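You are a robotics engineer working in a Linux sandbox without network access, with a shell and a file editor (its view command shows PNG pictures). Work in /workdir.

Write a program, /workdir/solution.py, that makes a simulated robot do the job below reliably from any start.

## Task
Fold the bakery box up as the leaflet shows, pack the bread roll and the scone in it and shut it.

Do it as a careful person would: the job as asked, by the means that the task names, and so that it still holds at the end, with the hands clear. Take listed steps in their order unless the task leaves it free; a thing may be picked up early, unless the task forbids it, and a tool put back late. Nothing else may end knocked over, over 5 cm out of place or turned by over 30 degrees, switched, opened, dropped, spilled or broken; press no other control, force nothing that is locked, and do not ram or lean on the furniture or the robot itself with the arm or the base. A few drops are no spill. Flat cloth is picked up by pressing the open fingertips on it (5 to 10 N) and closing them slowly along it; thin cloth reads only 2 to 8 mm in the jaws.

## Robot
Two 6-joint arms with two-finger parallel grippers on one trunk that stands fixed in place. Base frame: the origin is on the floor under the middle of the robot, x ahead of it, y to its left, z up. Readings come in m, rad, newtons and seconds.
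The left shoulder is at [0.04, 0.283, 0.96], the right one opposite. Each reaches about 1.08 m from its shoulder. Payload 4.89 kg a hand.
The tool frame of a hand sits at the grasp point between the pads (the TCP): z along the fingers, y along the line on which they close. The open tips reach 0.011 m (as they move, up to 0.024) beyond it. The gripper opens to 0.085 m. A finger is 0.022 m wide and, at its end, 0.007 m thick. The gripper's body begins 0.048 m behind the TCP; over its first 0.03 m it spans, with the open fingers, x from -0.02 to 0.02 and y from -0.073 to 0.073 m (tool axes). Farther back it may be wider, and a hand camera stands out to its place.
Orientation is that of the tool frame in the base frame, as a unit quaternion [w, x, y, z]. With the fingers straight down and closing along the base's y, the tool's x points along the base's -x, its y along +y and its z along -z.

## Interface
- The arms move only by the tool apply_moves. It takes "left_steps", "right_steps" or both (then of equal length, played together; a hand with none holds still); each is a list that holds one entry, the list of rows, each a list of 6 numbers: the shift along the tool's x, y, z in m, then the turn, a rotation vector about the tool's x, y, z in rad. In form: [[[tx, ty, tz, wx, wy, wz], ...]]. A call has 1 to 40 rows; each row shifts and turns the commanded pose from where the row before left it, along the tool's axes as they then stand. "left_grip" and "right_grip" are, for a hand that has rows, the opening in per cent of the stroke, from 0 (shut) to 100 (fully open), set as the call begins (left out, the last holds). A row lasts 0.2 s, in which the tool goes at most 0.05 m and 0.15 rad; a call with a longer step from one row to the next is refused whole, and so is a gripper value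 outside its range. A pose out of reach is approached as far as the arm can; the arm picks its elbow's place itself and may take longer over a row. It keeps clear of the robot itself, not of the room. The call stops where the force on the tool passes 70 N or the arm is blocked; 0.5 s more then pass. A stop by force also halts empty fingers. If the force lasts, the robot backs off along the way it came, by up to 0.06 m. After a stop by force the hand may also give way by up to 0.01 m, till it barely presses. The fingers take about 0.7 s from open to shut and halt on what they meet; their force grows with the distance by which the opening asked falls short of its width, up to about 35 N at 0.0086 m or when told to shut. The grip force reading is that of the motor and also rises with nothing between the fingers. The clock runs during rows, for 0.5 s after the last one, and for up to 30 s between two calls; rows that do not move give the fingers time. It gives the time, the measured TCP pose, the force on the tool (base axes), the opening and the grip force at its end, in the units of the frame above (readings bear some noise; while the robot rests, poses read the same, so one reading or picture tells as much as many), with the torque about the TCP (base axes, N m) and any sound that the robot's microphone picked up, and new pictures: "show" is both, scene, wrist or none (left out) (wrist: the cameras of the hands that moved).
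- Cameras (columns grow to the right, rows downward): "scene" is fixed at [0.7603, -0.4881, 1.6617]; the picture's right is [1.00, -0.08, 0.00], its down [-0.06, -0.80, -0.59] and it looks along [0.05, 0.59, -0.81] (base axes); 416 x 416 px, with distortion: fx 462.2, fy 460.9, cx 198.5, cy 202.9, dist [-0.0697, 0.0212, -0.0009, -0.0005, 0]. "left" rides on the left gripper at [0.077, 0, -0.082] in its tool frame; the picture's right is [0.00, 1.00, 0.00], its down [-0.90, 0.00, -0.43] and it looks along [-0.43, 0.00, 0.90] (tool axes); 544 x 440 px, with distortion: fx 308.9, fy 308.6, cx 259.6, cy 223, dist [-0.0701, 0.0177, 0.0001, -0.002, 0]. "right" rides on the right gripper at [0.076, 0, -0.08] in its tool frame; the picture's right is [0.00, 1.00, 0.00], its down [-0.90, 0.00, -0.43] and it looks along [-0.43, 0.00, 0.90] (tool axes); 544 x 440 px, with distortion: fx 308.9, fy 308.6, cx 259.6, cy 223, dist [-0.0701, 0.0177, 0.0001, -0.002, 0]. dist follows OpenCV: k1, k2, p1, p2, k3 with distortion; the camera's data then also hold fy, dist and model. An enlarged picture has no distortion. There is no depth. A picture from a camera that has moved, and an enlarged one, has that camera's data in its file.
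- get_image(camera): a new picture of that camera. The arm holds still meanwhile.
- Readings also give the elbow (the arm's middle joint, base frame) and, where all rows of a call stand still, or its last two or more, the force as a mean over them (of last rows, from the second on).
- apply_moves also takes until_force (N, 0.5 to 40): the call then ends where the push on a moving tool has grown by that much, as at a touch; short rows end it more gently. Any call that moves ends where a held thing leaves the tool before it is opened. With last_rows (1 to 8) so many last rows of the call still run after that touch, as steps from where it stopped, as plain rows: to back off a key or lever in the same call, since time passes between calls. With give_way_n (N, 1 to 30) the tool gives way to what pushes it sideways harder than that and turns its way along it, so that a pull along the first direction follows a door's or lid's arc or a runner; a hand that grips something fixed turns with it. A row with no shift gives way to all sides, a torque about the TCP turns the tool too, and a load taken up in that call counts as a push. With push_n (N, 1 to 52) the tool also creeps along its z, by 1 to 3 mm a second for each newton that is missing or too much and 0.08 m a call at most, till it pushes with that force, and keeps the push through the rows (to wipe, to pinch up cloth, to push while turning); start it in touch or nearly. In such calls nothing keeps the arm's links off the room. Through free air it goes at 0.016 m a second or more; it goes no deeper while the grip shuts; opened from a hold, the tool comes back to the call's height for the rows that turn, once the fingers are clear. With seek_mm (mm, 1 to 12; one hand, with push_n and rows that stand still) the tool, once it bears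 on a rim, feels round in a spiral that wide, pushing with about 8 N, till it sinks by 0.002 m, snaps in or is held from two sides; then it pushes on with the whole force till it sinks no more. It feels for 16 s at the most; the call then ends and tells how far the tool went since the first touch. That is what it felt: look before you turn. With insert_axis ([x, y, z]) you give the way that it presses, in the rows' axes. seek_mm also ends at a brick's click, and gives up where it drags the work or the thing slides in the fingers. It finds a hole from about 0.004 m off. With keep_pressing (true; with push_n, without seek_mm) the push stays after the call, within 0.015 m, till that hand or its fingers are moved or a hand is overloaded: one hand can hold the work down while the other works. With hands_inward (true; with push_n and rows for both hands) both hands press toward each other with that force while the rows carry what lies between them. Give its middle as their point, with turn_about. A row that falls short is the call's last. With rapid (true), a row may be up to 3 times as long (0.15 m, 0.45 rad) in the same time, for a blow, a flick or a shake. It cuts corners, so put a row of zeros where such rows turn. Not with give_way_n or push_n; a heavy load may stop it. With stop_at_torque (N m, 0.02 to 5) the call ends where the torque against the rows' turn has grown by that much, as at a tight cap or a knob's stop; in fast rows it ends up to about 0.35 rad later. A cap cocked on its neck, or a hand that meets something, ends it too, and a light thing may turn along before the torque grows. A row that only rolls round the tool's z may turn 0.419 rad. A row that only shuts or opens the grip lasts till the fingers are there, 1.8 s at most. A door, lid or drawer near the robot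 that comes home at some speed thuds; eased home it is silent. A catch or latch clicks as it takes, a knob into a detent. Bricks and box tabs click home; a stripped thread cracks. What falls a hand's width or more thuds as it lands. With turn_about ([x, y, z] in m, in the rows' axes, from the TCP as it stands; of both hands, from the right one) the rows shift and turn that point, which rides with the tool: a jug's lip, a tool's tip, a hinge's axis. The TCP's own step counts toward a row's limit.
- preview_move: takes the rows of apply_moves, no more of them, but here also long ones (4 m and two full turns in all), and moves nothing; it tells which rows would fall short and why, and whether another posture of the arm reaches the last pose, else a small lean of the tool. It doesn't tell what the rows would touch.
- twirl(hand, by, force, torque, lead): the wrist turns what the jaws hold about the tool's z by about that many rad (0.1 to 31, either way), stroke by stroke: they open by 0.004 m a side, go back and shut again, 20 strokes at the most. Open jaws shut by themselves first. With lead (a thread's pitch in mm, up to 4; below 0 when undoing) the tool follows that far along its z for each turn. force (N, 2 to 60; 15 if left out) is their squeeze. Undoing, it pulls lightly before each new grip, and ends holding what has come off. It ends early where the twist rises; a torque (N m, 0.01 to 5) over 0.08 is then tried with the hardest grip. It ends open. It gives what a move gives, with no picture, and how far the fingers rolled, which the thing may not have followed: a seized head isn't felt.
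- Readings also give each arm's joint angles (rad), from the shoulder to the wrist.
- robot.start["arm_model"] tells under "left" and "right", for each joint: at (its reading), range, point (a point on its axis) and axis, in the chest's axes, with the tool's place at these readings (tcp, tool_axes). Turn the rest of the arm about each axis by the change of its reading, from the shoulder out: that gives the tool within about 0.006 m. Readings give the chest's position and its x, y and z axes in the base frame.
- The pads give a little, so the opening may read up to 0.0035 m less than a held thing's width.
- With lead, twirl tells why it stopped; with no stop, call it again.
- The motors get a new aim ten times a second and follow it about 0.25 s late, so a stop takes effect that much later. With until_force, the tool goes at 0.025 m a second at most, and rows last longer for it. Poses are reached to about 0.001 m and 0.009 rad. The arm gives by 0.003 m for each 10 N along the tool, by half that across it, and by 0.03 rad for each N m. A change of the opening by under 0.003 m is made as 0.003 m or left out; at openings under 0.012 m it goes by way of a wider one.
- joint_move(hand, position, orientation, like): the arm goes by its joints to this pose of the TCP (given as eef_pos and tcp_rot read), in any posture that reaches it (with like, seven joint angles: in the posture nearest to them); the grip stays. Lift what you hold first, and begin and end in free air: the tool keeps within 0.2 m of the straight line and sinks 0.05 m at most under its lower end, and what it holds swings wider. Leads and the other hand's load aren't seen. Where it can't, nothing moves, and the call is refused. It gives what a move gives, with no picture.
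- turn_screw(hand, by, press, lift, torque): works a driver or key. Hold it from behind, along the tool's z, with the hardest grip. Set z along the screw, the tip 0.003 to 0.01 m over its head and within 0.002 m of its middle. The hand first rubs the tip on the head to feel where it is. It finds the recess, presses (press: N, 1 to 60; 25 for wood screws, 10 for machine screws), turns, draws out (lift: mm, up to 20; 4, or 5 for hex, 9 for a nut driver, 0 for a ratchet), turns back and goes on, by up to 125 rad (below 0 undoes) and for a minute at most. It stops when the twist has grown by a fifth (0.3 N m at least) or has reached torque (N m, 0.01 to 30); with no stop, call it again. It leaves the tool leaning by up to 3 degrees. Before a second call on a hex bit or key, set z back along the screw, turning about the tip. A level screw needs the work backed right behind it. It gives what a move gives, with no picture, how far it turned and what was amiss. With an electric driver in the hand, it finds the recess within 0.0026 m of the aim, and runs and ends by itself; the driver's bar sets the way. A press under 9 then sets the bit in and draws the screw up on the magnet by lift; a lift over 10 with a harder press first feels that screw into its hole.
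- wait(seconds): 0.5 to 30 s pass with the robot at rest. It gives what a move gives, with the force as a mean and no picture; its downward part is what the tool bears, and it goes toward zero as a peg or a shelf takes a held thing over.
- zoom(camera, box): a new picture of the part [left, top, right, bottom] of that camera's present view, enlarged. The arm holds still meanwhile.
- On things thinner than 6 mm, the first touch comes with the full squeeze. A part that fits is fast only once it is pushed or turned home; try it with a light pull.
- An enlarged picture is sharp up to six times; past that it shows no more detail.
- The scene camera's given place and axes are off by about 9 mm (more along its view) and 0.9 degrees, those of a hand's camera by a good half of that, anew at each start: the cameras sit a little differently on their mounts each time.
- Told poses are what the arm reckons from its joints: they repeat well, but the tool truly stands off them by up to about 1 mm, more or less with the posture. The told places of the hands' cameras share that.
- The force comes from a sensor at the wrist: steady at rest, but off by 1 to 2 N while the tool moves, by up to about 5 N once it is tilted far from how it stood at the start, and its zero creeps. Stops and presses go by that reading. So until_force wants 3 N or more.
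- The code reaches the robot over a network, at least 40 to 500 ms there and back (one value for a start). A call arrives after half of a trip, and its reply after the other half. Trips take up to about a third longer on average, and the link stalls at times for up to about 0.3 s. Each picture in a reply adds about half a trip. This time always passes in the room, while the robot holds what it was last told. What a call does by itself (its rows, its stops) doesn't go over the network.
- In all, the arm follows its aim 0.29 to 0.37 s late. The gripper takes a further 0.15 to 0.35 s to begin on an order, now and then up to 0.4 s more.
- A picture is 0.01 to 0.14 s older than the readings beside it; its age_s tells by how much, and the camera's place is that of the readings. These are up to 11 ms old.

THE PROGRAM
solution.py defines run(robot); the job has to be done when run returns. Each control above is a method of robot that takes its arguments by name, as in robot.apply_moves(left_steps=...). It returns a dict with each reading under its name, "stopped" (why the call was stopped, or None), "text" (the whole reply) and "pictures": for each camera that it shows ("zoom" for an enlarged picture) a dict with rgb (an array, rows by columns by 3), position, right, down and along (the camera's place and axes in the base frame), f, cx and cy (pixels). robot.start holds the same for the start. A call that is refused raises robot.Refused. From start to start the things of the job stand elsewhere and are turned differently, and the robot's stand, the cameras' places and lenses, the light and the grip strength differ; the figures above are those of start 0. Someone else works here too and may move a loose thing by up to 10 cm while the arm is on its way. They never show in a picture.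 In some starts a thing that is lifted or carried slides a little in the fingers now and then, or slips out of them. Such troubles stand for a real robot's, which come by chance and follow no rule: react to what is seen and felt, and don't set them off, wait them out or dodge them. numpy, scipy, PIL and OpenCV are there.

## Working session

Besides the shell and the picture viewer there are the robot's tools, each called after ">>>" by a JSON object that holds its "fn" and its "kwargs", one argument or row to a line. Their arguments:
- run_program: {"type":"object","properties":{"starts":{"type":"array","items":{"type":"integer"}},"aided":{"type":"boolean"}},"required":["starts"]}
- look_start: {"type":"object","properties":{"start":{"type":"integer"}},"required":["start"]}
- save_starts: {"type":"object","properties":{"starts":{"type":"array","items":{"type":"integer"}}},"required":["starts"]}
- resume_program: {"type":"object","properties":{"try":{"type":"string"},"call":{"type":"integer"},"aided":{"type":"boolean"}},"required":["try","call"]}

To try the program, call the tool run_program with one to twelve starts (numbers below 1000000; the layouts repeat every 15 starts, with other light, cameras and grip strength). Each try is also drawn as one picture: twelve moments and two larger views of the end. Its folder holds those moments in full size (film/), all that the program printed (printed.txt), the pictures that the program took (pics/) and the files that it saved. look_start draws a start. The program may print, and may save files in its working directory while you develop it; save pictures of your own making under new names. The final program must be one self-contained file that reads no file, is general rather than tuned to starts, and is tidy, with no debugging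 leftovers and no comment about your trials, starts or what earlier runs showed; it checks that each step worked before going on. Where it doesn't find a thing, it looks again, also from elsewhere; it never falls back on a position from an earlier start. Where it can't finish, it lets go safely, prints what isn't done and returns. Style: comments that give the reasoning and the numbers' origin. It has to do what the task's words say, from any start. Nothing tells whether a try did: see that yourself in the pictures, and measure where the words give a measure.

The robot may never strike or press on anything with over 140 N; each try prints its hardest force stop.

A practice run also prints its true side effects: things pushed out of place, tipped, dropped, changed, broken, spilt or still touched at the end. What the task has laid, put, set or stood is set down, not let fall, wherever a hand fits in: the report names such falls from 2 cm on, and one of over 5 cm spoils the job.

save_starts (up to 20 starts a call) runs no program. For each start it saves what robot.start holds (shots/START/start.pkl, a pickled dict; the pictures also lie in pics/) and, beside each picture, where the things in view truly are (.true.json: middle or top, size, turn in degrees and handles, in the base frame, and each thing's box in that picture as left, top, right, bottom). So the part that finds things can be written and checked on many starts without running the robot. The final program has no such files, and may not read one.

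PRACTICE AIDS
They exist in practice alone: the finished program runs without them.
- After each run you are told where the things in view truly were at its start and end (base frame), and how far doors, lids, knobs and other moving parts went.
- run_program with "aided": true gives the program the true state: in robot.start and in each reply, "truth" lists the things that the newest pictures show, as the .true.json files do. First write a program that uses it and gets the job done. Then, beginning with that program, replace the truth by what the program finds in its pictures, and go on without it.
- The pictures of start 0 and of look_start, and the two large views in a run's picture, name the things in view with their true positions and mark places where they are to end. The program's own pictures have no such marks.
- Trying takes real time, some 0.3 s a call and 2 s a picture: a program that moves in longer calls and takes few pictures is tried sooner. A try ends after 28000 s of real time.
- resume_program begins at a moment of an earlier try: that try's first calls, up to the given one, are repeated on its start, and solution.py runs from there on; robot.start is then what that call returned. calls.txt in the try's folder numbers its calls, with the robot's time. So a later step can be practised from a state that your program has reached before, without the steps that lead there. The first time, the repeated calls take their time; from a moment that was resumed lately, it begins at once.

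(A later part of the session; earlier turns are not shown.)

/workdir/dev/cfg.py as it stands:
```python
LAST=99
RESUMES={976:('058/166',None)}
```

```bash
cd /workdir && ls && cat mk.sh && wc -l src/*.py dev/*.py
```

```text
dev
final_058.py
mk.sh
pics
runs
shots
solution.py
src
start0
tools
#!/bin/bash
# ./mk.sh        -> development build (with hooks);  ./mk.sh final -> the plain program
cd /workdir
if [ "$1" = final ]; then cat src/[a-f]_*.py > solution.py; else
cat src/[a-e]_*.py > solution.py
J=$(cat src/[a-d]_*.py | wc -l); H=$(wc -l < solution.py)
echo "JOB_LINE, HOOK_LINE = $J, $H" >> solution.py
sed -e '/^exec(open(.\/workdir\/dev\/cfg.py/{r dev/cfg.py
d}' -e '/^exec(open(.\/workdir\/dev\/over.py/{r dev/over.py
d}' dev/hooks.py >> solution.py; fi
python3 -c "import solution" && echo built
   182 src/a_geometry.py
   181 src/b_robot.py
   346 src/c_vision.py
   222 src/d_poses.py
   843 src/e_job.py
    10 src/f_run.py
     2 dev/cfg.py
   124 dev/chk.py
    36 dev/e1.py
    18 dev/e2.py
    25 dev/e3.py
    19 dev/e4.py
    16 dev/e5.py
    25 dev/e6.py
    21 dev/e7.py
    60 dev/geo.py
    99 dev/hooks.py
   141 dev/lib.py
    25 dev/main.py
    45 dev/mock.py
    81 dev/mock2.py
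   172 dev/ops.py
    32 dev/over.py
    22 dev/restate.py
   125 dev/rt.py
    39 dev/sitescan.py
    26 dev/tv.py
  2937 total
```

```bash
cd /workdir && cat src/e_job.py
```

```text
# ---------------------------------------------------------------------- the job

class Job:
    def __init__(self, robot):
        self.hands = Hands(robot)
        self.mounts = {hand: np.eye(4) for hand in NAME}  # true camera poses against the told ones
        self.angles = {}     # the creases, as last seen or expected
        self.edge = None     # the table's front edge, and the view that it is taken from
        self.edge_view = None
        self.walls = []      # planes that the arms keep behind
        self.pastries = []   # where those that aren't packed were last seen, in the base frame
        self.packed = []     # where the others lie, in the box's frame
        self.carrier = None  # the hand that holds a pastry
        self.clicked = set()  # the sides whose tabs have gone home
        self.closings = Counter()  # how often each side has been pinched shut
        self.table_felt = False
        self.rim_force = 0   # with which a hand took hold of the box's rim
        self.lead = RIGHT    # the hand that takes the first part in a stage
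        self.stand = None    # the blank's place for folding, in the edge's frame
        self.berth = None    # the box's place for packing and shutting

    @property
    def box(self):
        return self.hands.frame

    def strain(self, hand, T):
        return self.hands.arm[hand].strain(T, self.walls)

    # ------------------------------------------------------------------ looking

    def picture(self, hand):
        reply = self.hands.note(self.hands.robot.get_image(camera=NAME[hand]))
        return View(reply['pictures'][NAME[hand]], self.hands.opening(hand), self.mounts[hand])

    def look(self, hand, target, distance, headings, slants=(0, 10, 20, 30, 45), height=220):
        """A picture of a point of the base frame, from the first of these
        directions that the arm takes comfortably."""
        poses = [eye(target, distance, heading, slant) for slant in slants for heading in headings]
        best = min(range(len(poses)), key=lambda i: self.strain(hand, poses[i]) + 0.5 * i / len(poses))
        self.hands.reach(hand, inv(self.box) @ poses[best], height, grip=85)
        self.hands.grip(hand, 85)
        return self.picture(hand)

    def look_at_box(self, hand, distance=340, turn=0, slants=(8, 18, 30, 40), aim=(0, 30, 0)):
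        self.park(-hand)
        heading = yaw_of(self.box) + 90 + turn
        return self.look(hand, carry(self.box, aim), distance, (heading, heading + hand * 30), slants)

    def park(self, hand):
        """Out of the way, beside the box and above the open lid's wings."""
        x, y, z = self.box[:3, 3]
        spots = [pose((np.clip(x - 80, 440, 540), y - hand * aside, z + 250), axes(-Z, -X)) for aside in (340, 300, 260)]
        spot = min(spots, key=lambda spot: self.strain(hand, spot))
        if gap(spot, self.hands.told[hand])[0] > 60:
            self.hands.reach(hand, inv(self.box) @ spot, 220, grip=85)

    def survey(self):
        """Find the blank, the table and the pastries."""
        hands = self.hands
        # The hands start some 0.3 m above the work; from 0.15 m higher a camera takes in half the table.
        level = np.mean([hands.told[hand][2, 3] for hand in NAME]) - 280
        for ahead in (650, 800, 500):
            hands.frame = flat_pose(ahead, 0, level, 0)
            views = [self.look(hand, np.array([ahead, -hand * 230, level]), 500, (0,), (10, 20, 30), 350)
                     for hand in NAME]
            score, box = max((search_card([view], {}, shift(hands.frame, z=z), 400, range(0, 360, 6))
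                              for view in views for z in range(-100, 101, 25)), key=lambda found: found[0])
            if score > 0.33:
                break
        else:
            raise Trouble('the blank is nowhere to be seen')
        hands.frame, _ = fit(views, lambda x: (box @ flat_pose(*x), {}), np.array([20, 20, 30, 5]), WIDE_SPANS)
        self.find_table(views)
        self.search_pastries()

    def find_table(self, views):
        """Its front edge: roughly from the first views, then from right above it."""
        centre = self.box[:3, 3]
        edges = [find_edge(view, centre) for view in views] + [flat_pose(*centre - x * X, -90) for x in (150, 280)]
        self.walls = []
        for rough in [edge for edge in edges if edge is not None]:
            target = carry(rough, (carry(inv(rough), centre)[0], 120, 0))
            hand = LEFT if target[1] > 0 else RIGHT
            self.park(-hand)
            view = self.look(hand, target, 400, yaw_of(rough) + 90 + np.array([0, 30, -30, 60, -60]), (8, 13))
            self.edge, self.edge_view = find_edge(view, centre), view
            if self.edge is not None and carry(inv(self.edge), view.camera[:3, 3])[1] > 0:
                break
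        else:
            raise Trouble("the table's edge is not to be seen")
        # A wall may stand at either end of the table, unless the robot itself is there.
        for side, end in zip((LEFT, RIGHT), table_ends(views + [view], self.edge)):
            normal = side * self.edge[:3, 0]
            offset = normal @ carry(self.edge, end * X)
            if offset > normal @ self.hands.arm[side].points[0] + 100:
                self.walls.append((normal, offset))

    def search_pastries(self):
        """Their rough places; the table is searched till both are accounted for."""
        middle = carry(inv(self.edge), self.box[:3, 3])[0]
        spots = [(RIGHT, 330, 220), (LEFT, -330, 220), (RIGHT, 200, 380), (LEFT, -200, 380), (RIGHT, 150, 100)]
        for hand, along, depth in spots:
            target = carry(self.edge, (middle + along, depth, 30))
            self.park(-hand)
            view = self.look(hand, target, 420, (yaw_of(self.edge) + 90, 0), (10, 25, 35, 45))
            for place in find_pastries(view, target, 330):
                on_table = 10 < carry(inv(self.edge), place)[1] < 500
                known = self.pastries + [carry(self.box, spot) for spot in self.packed]
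                if on_table and len(known) < 2 and all(np.linalg.norm(place - other) > 45 for other in known):
                    self.pastries.append(place)
            if len(self.pastries + self.packed) == 2:
                return
        raise Trouble('the two pastries are not to be seen')

    def locate(self, view, moved=()):
        """Take the box's pose and its creases' angles from a view, if it shows them."""
        square = [name for side in self.clicked for name in ('front', 'back', ('front ear', side), ('back ear', side),
                                                             ('top', side), ('inner', side))]
        guesses = [{**self.angles, **dict.fromkeys(square, 89.5)}]
        if 'lid' in moved and self.bent('lid', 70):  # a lid whose flap has missed springs back to 55 degrees
            guesses.append({**guesses[0], 'lid': 55, 'flap': 50})

        def readings(box, guess):
            return [read_box(view, start, guess, moved, square) for start in likely_poses(view, box, guess)]

        found = [reading for guess in guesses for reading in readings(self.box, guess)]
        if max(share for *_, share in found) < 0.78:  # it may be further off than that search reaches
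            for guess in guesses:
                score, rough = search_card([view], guess, self.box, 130, range(-60, 61, 4))
                found += readings(rough, guess)
                # A flat blank's silhouette is proof enough, which helps till the cameras are calibrated.
                if not guess and score > 0.33:
                    found.append((rough, guess, 0.58))
        box, angles, share = max(found, key=lambda reading: reading[2])
        # A shut box has so plain an outline that a half open one bears out 0.7 of it.
        if share < (0.78 if angles.get('lid', 0) > 70 else 0.58):
            return False
        self.hands.frame, self.angles = box, angles
        return True

    def check(self, hand, *moved):
        """Look at the box after the creases `moved` were worked on. Where it isn't made out,
        or one of them seems to have failed, a view from elsewhere decides."""
        expected, view = self.angles, self.look_at_box(hand)
        located = self.locate(view, moved)
        if located and all(abs(self.angles[name] - expected[name]) < 15 for name in moved if name in expected):
            return view
        first, self.angles = self.angles, expected
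        for hand, distance, turn in ((hand, 380, hand * 40), (-hand, 440, 0)):
            other = self.look_at_box(hand, distance, turn, (25, 35, 15))
            if self.locate(other, moved):
                return other
        if not located:
            raise Trouble('the box is not to be made out')
        self.angles = first
        return view

    def calibrate(self):
        """The cameras sit some 5 mm and 0.5 degrees off their told poses, which is 10 mm on
        the table. Views of the flat blank from three sides only agree once that is undone."""
        views = {}
        for hand in (LEFT, RIGHT):
            views[hand] = []
            for turn, distance in ((-65, 400), (65, 400), (0, 330)):
                views[hand].append(self.look_at_box(hand, distance, turn, (5, 15, 25, 35), (0, 70, 0)))
        self.locate(views[RIGHT][-1])
        box = self.box

        def model(x):
            for hand, error in zip(NAME, x[3:].reshape(2, 6)):
                self.mounts[hand][:] = pose(error[:3], cv2.Rodrigues(error[3:] * DEG)[0])
            return box @ flat_pose(x[0], x[1], 0, x[2]), {}

        scales = np.array([15, 15, 2] + [5, 5, 5, 0.6, 0.6, 0.6] * 2)
        self.hands.frame, _ = fit(views[LEFT] + views[RIGHT], model, scales, WIDE_SPANS)
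        edge = find_edge(self.edge_view, self.box[:3, 3])
        if edge is not None:
            self.edge = edge

    # ----------------------------------------------------------- moving the box

    def room(self, box):
        """How far the card keeps from the pastries' board, whose corners lie 75 mm from them."""
        points = rim(box, self.angles)[:, None, :2]
        return np.linalg.norm(points - np.array(self.pastries)[:, :2], axis=2).min() - 75

    def choose_place(self, reach, leads, stands):
        """Where the arms take a stage's poses best: the place in the edge's frame, with
        one of the given (depth, turn), and which hand is to lead."""
        here = carry(inv(self.edge), self.box[:3, 3])[0]
        poses = {lead: reach(lead) for lead in leads}

        def cost(choice):
            box = self.edge @ choice[0]
            distance, turn = gap(box, self.box)
            return (sum(self.strain(hand, box @ T) for hand, T in poses[choice[1]])
                    + max(0, 1 - self.room(box) / 40) ** 2 + distance / 2000 + turn / 200)

        def best(middle, offsets):
            return min(((flat_pose(middle + along, depth, 0, turn), lead)
                        for along in offsets for depth, turn in stands for lead in leads), key=cost)

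        return best(best(here, range(-180, 181, 90))[0][0, 3], (0, -25, 25, -50, 50))

    def drag_path(self, goal):
        """Poses of the box on its way to the goal: by way of a point that keeps it off
        the board, and without swinging it further back, where the leaflet stands."""
        def depth(box):
            return carry(inv(self.edge), rim(box, self.angles))[:, 1].max()

        def leg(start, end):
            # Two fingertips turn the box only while it slides, by a degree in 4 mm. Where
            # the way is too short for that, they go round small circles as well.
            distance, angle = gap(start, end)
            laps = np.ceil(4 * angle / (2 * np.pi * 12)) if distance < 4 * angle - 4 else 0
            return [pose(self.edge[:3, :3] @ (12 * Y - rot(Z, 360 * laps * t) @ (12 * Y))) @ blend(start, end, t)
                    for t in np.linspace(0, 1, int(10 * laps or 6) + 1)[1:]]

        room, limit = min(15, self.room(self.box), self.room(goal)), max(depth(self.box), depth(goal))

        def cost(way):
            return (max(room - self.room(box) for box in way) + max(depth(box) - limit for box in way) / 2
                    + sum(gap(*step)[0] for step in zip([self.box] + way, way)) / 50)

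        vias = [pose(blend(self.box, goal, moved)[:3, 3] + aside * self.edge[:3, 0],
                     blend(self.box, goal, turned)[:3, :3])
                for moved in (0.5, 0, 1) for turned in (0.5, 0, 1) for aside in (0, -50, 50)]
        return min([leg(self.box, goal)] + [leg(self.box, via) + leg(via, goal) for via in vias], key=cost)

    def drag(self, goal):
        """Two fingertips press on the floor with about 15 N, which holds better
        on card than card does on the table, and slide the box."""
        hands, flat = self.hands, not self.angles
        opening, spot = (76, 10 * Y) if flat else (56, -8 * Y)
        # The tips lose about 6 % of the way and a quarter of the turn by slipping.
        wanted = inv(self.box) @ goal
        beyond = flat_pose(*1.06 * wanted[:3, 3], 1.3 * yaw_of(wanted) + np.clip(yaw_of(wanted), -0.7, 0.7))
        moves = [inv(self.box) @ box for box in self.drag_path(self.box @ beyond)]
        grips = [(hand, tip(spot + CARD * Z, rot(Z, turn) @ DOWN, opening))
                 for turn in ((0, 180) if flat else (0,)) for hand in (RIGHT, LEFT)]
        hand, press = min(grips, key=lambda grip: round(sum(
            self.strain(grip[0], shift(self.box @ move @ grip[1], z=z))
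            for move in (np.eye(4), moves[len(moves) // 2], moves[-1]) for z in (0, 140)), 1))
        self.park(-hand)
        hands.reach(hand, shift(press, z=90), 150, grip=opening)
        if not self.table_felt:
            self.feel_table(hand, press)
        press = shift(press, z=-6)
        hands.go(hand, shift(press, z=12), step=25)
        hands.go(hand, press, step=5, rest=1)
        hands.go(hand, *[move @ press for move in moves], step=10, turn=2.5, rest=1)
        hands.go(hand, shift(moves[-1] @ press, z=20), step=10)
        hands.frame = self.box @ wanted
        return hand

    def feel_down(self, hand, start, depth):
        """Lower the hand till it touches. Returns the tool's pose at which the touch begins."""
        hands = self.hands
        hands.go(hand, start, step=25, rest=3)
        free = hands.force(hand)[2]
        if hands.go(hand, shift(start, z=-depth), step=2.5, until=3):
            return None
        hands.go(hand, shift(hands.aim(hand), z=-1), rest=3)
        return shift(hands.at(hand), z=(hands.force(hand)[2] - free) / 30)

    def feel_table(self, hand, press):
        touched = self.feel_down(hand, shift(press, z=25), 55)
        if touched is None:
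            raise Trouble('the table is not where it was seen')
        error = touched[2, 3] - press[2, 3]
        self.hands.frame, self.edge = shift(self.box, z=error), shift(self.edge, z=error)
        self.pastries = [place + error * Z for place in self.pastries]
        self.table_felt = True
< truncated lines 276-559 >
...nwhile
            return False
        # The open tips feel for the board or the table, except where the knuckles would meet the walls.
        lowest = SET_HEIGHT if np.all(np.abs(place[:2]) < (160, 130)) else 3
        touched = self.feel_down(hand, over(52, opening=78), 52 - lowest)
        support = 0 if touched is None else touched[2, 3] - over(0, opening=78)[2, 3]
        if support > 22:  # a finger has come down on the pastry
            return False
        hands.go(hand, over(max(support + GRIP_HEIGHT, lowest)), step=10)
        # The roll is 57 mm across and the scone 52. A squeeze of 5 mm holds them, one of 9 mm
        # spoils them. The jaws move by 3 mm at the least, and only the roll resists the first two steps.
        hands.grip(hand, 60)
        if self.nip(hand, 53.9) + self.nip(hand, 50.8) < 1:
            self.nip(hand, 47.7)
        return True

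    def nip(self, hand, opening):
        """Close the jaws to `opening` and return their force there."""
        self.hands.grip(hand, opening, carrying=True)
        return self.steady_squeeze(hand)

    def steady_squeeze(self, hand):
        forces = []
        for _ in range(4):
            self.hands.wait(0.5)
            forces.append(self.hands.squeeze(hand))
        return np.mean(forces[1:])  # on a thing that they touch, the jaws may first open and close anew

    def convey(self, hand, goal, step):
        """Move with a pastry; False if it leaves the fingers. The robot also stops when it only
        slides a little, but then the jaws still press with 0.5 N or more, and empty ones with 0.1."""
        for _ in range(4):
            if self.hands.travel(hand, goal, step=step, carrying=True):
                return True
            if self.steady_squeeze(hand) < 0.3:
                break
        return False

    def bring_over(self, hand, spot):
        """Carry the pastry low to the box's side, and from there over the wall to `spot`.
        Returns False if it leaves the fingers on the way."""
        hands, (*_, turn) = self.hands, spot
        place, *others = carry(inv(self.box), self.pastries)
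        gate = np.array([hand * 190, 20])  # beside the box and in front of the lid's wing
        passes_other = any((other - place)[:2] @ (gate - place[:2]) > 0 for other in others)
        height, path = (70 if passes_other else 36), []
        lifted = shift(hands.aim(hand), z=height - tips_height(hands.aim(hand)))
        if abs(place[0]) < 190 and place[1] > 55:
            path.append(shift(lifted, gate[0] - place[0]))
        if abs(place[0]) >= 190 or place[1] > 55:
            path.append(holding(gate, height, turn))
        path += [shift((path or [lifted])[-1], z=OVER_WALL - height), holding(spot, OVER_WALL, turn)]
        return (self.convey(hand, lifted, 5) and self.steady_squeeze(hand) > 0.25
                and all(self.convey(hand, goal, 20) for goal in path))

    def set_down(self, hand):
        """Lower the pastry as far as the knuckles let it, and open the fingers a little."""
        hands = self.hands
        standing = shift(hands.aim(hand), z=SET_HEIGHT - tips_height(hands.aim(hand)))
        hands.go(hand, standing, step=4, until=3, carrying=True)
        hands.grip(hand, 60)
        self.carrier = None

    def packer(self):
        """The hand on whose side the next pastry lies."""
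        return LEFT if self.pastries and carry(inv(self.box), self.pastries[0])[0] < -60 else RIGHT

    def pack(self):
        """Carry the nearest pastry into the box, and see what then lies in there."""
        hands, spot = self.hands, self.free_spot()
        if not self.pastries:
            self.search_pastries()
        self.pastries.sort(key=lambda place: np.linalg.norm(place - self.box[:3, 3]))
        hand, fallen = self.packer(), False
        self.park(-hand)
        self.park(hand)  # the straight way from over the box would meet the lid
        if self.pick(hand):
            self.carrier = hand
            fallen = not self.bring_over(hand, spot)
            self.set_down(hand)  # even jaws that feel empty only open once they are down
            self.pastries = self.pastries[1:] + [np.r_[hands.measured(hand)[:2, 3], self.box[2, 3] + 22]]
        hands.go(hand, shift(hands.aim(hand), z=max(0, 90 - tips_height(hands.aim(hand)))), step=15)
        seen = list(filter(inside, self.pastries_in(self.check(hand), 20 * Z, 80)))[:2]
        # One that has fallen into the box is taken up again and set down properly.
        astray = [place for place in seen if fallen and all(np.linalg.norm(place - other) > 30 for other in self.packed)]
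        self.packed = [place for place in seen if not any(place is other for other in astray)]
        outside = [place for place in self.pastries if not inside(carry(inv(self.box), place))]
        self.pastries = ([carry(self.box, place) for place in astray] + outside)[:2 - len(self.packed)]

    # ---------------------------------------------------------- shutting the lid

    def hold_lid(self, hand, outward):
        """The open fingers come down over the lid, which leans back, draw it upright
        and pinch it 20 mm below the flap's crease."""
        hands = self.hands

        def at(height, y):
            return astride_lid(hand, height, y, outward)

        hands.reach(hand, at(155, 35), 225, grip=80)
        hands.go(hand, at(120, 35), at(105, 25), step=25)
        hands.go(hand, at(105, -8), at(80, -8), grip=22, step=12)
        self.angles.update(LID_UP)
        hands.go(hand, at(80, 0), grip=0, rest=3)

    def fold_wing(self, hand):
        hands = self.hands
        self.park(hand)
        self.hold_lid(-hand, 25 if hand == self.lead else 0)
        entry = push(hand, 'wing', 0, LID_UP, clear=14)
        hands.reach(hand, shift(entry, hand * 40), 190, grip=0)
        hands.go(hand, entry, push(hand, 'wing', 0, LID_UP))
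        self.swing(hand, 'wing', 0, 163, lambda angle: LID_UP)
        hands.wait(5)
        self.swing(hand, 'wing', 163, 70, lambda angle: LID_UP)
        self.angles['wing', hand] = 95
        hands.go(hand, back_off(hands.aim(hand), 70))
        hands.grip(-hand, 40)
        self.angles.update(lid=-11)
        hands.go(-hand, shift(hands.aim(-hand), z=80), step=25)
        self.check(-hand, 'lid', ('wing', hand))

    def hold_rim(self, hand, overlap=7):
        """Hold the box down by a side wall, with about 15 N."""
        self.hands.reach(hand, shift(on_rim(hand, 30, overlap), hand * 25), 0, grip=RIM_OPENING)
        self.hands.go(hand, on_rim(hand, 4, overlap), step=15)
        self.hands.go(hand, on_rim(hand, -8, overlap), step=4, rest=1)
        self.rim_force = self.hands.force(hand)[2]
        self.assure_hold(hand)

    def assure_hold(self, hand):
        """Tips that miss the rim or slide down off it lose their force."""
        if self.hands.force(hand)[2] < max(5, 0.65 * self.rim_force):
            raise Trouble(f'the {NAME[hand]} hand has no hold on the box')

    def leave_rim(self, hand):
        self.hands.go(hand, back_off(self.hands.aim(hand), 60), step=10)

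    def fold_flap(self):
        """The hand that holds the lid slides up onto the flap and turns it over. It is left
        at about 55 degrees: its spring against the front wall is what will keep the lid shut."""
        hands, hand = self.hands, self.lead
        self.park(-hand)
        self.hold_lid(hand, 0)
        self.hold_rim(-hand, 10)
        hands.grip(hand, 6)
        hands.go(hand, astride_flap(hand, 0, 0), step=15)
        hands.go(hand, *[astride_flap(hand, -30 * t, 112 * t) for t in np.linspace(0, 1, 15)], rest=1)
        hands.wait(4)
        self.angles.update(flap=58, lid=-8)
        # Turning the fingers back with the flap would lift the box, so they open wide instead.
        hands.go(hand, back_off(hands.aim(hand), 12), grip=80, step=4, rest=3)
        hands.go(hand, back_off(hands.aim(hand), 50))
        self.leave_rim(-hand)
        self.check(hand, 'lid', 'flap')

    def reopen(self, hand):
        """After a tuck that has missed, the lid stays half shut and has lost the spring
        that the next tuck bends the flap against. Bending it backward restores that."""
        hands = self.hands
        start = shift(before_flap(hand, self.angles['lid']), y=-20)
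        hands.reach(hand, shift(start, z=60), 220, grip=0)
        self.hold_rim(-hand)
        hands.go(hand, start)
        hands.go(hand, *[before_flap(hand, lid) for lid in np.linspace(self.angles['lid'], -40, 16)], step=10)
        hands.wait(12)
        hands.go(hand, *[before_flap(hand, lid) for lid in np.linspace(-40, 30, 8)], step=15)
        self.angles.update(lid=10, flap=50)
        hands.go(hand, shift(hands.aim(hand), 0, -15, 60))
        self.leave_rim(-hand)
        self.check(hand, 'lid', 'flap')
        if self.bent('lid', 30):
            raise Trouble('the lid is still half shut')

    def tuck(self, hand):
        """The front finger wipes the lid forward, slides over its crease and bends the flap to
        116 degrees, at which it passes 10 mm inside the front wall (at 103 it lands on it).
        Both fingers take lid and flap down till that is 14 mm in, then the front one lets go."""
        hands = self.hands
        hands.reach(hand, wiping(hand, 102, 215), 215, grip=TUCK_OPENING)
        self.hold_rim(-hand)
        hands.go(hand, wiping(hand, 102, 132))
        # Without the hold, the wipe would drag the box toward the table's edge. So it goes by short legs.
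        wipe = [wiping(hand, y, z) for y, z in ((60, 134), (40, 133), (20, 132), (2, 129), (-15, 126))]
        for goal in wipe + [on_flap(hand, 46, 60)]:
            if not hands.go(hand, goal, step=10, carrying=True):
                raise Trouble('the box slips')
            self.assure_hold(-hand)
        hands.go(hand, *[on_flap(hand, 46 + 4 * t, 60 + 56 * t) for t in np.linspace(0, 1, 8)],
                 *[on_flap(hand, lid, 116) for lid in np.linspace(53, 70, 6)], step=8)
        hands.go(hand, on_lid(hand, 72, 48, 10), on_lid(hand, 76, 43, 5), on_lid(hand, 82, 35, 2), step=6)
        self.leave_rim(-hand)  # before the wing's crease comes down beside its tips

    def shut(self):
        hands, hand = self.hands, self.lead
        if self.bent('lid', 68):  # the flap is in, or the lid wouldn't stay there
            hands.reach(hand, on_lid(hand, 65, 43, 6), 215, grip=TUCK_OPENING)
        else:
            if self.bent('lid', 30):
                self.reopen(hand)
            self.tuck(hand)
        hands.go(hand, on_lid(hand, 82, 35, 2), on_lid(hand, 90, 28, -1), step=6, rest=1)
        # The longer the lid's crease is held, the less it springs.
        hands.go(hand, shift(hands.aim(hand), z=-3), rest=1)
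        hands.wait(12)
        self.angles.update(lid=90, flap=90)
        hands.go(hand, shift(hands.aim(hand), z=40), step=5, rest=3)
        self.check(hand, 'lid', 'flap')
        self.park(hand)

    def move_in(self):
        stands = [(75, 0), (100, 0)] + [(depth, side * turn) for depth, turn in ((85, 22), (92, 30), (120, 30))
                                        for side in NAME]
        self.berth, self.lead = self.choose_place(partial(lid_reach, self.packer()), (RIGHT, LEFT), stands)
        self.bring_to(self.berth, 22, 18)

    def at_berth(self):
        return self.berth is not None and self.lies_at(self.berth, 45, 45)

    def plan(self):
        """The steps in the leaflet's order: what each is to achieve, whether that is so
        by what was last seen, and how it is done. A step that has come undone, such as
        an ear that has sprung back, is thereby taken up again."""
        lead, body = self.lead, self.locked(LEFT) and self.locked(RIGHT)
        flap = self.bent('flap', 33) or self.bent('lid', 30)
        steps = [('find the blank and the pastries', self.edge is not None and self.pastries + self.packed, self.survey),
                 ("draw the blank to the table's edge", body or self.berth is not None or self.at_edge(), self.set_up),
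                 ('fold the back wall up', self.bent('back', 62), self.back_wall),
                 ('fold the front wall up', self.bent('front', 62), self.front_wall)]
        steps += [(f'fold the {NAME[side]} ears in', self.bent(('outer', side), 20) or all(
            self.bent(ear, 72) for ear in EARS if ear[1] == side), partial(self.fold_ears, side)) for side in (lead, -lead)]
        steps += [(f'lock the {NAME[side]} side wall', self.locked(side), partial(self.fold_side, side))
                  for side in (-lead, lead)]
        return steps + [
            ('slide the box back onto the table', self.packed or self.at_berth(), self.move_in),
            ('pack one pastry', len(self.packed) > 0, self.pack),
            ('pack the other pastry', len(self.packed) > 1, self.pack),
            *[(f"fold the lid's {NAME[side]} wing in", self.bent(('wing', side), 86) or flap,
               partial(self.fold_wing, side)) for side in (lead, -lead)],
            ('fold the tuck flap in', flap, self.fold_flap),
            ('shut the lid', self.bent('lid', 85), self.shut)]

    def retreat(self):
        """Let go of everything, draw the hands back along their fingers and raise them."""
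        hands = self.hands
        for hand in sorted(NAME, key=lambda hand: hands.force(hand)[2]):  # the one that holds the box down goes last
            try:
                if self.carrier == hand:
                    self.set_down(hand)
                hands.grip(hand, min(85, hands.opening(hand) + 12))
                if hands.aim(hand)[2, 3] < 215:
                    hands.go(hand, back_off(hands.aim(hand), 50), step=10)
                    hands.rise(hand, 215)
            except (Trouble, hands.robot.Refused) as trouble:
                print(f'The {NAME[hand]} hand is not clear: {trouble}')

    def attempt(self, what, action):
        """Run a step; True if it runs to its end."""
        try:
            action()
            return True
        except Exception as trouble:  # whatever has gone wrong, the hands are to let go
            print(f'Trouble at "{what}": {trouble}')
            self.retreat()
            return False

    def take_stock(self):
        if self.edge is not None:
            self.check(self.lead, *self.angles)

    def work(self):
        """Take up the first step that isn't done, till there is none or one has had
        its six tries. Returns what is left to do."""
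        def to_do():
            return [(what, action) for what, done, action in self.plan() if not done]

        tries, left = Counter(), to_do()
        while left and tries[left[0][0]] < 6:
            what, action = left[0]
            tries[what] += 1
            # After a step that broke off, nothing about the box is known till it has been seen.
            if not any(self.attempt(what, action) for action in (action, self.take_stock, self.take_stock)):
                break
            left = to_do()
        return [what for what, _ in left]
```

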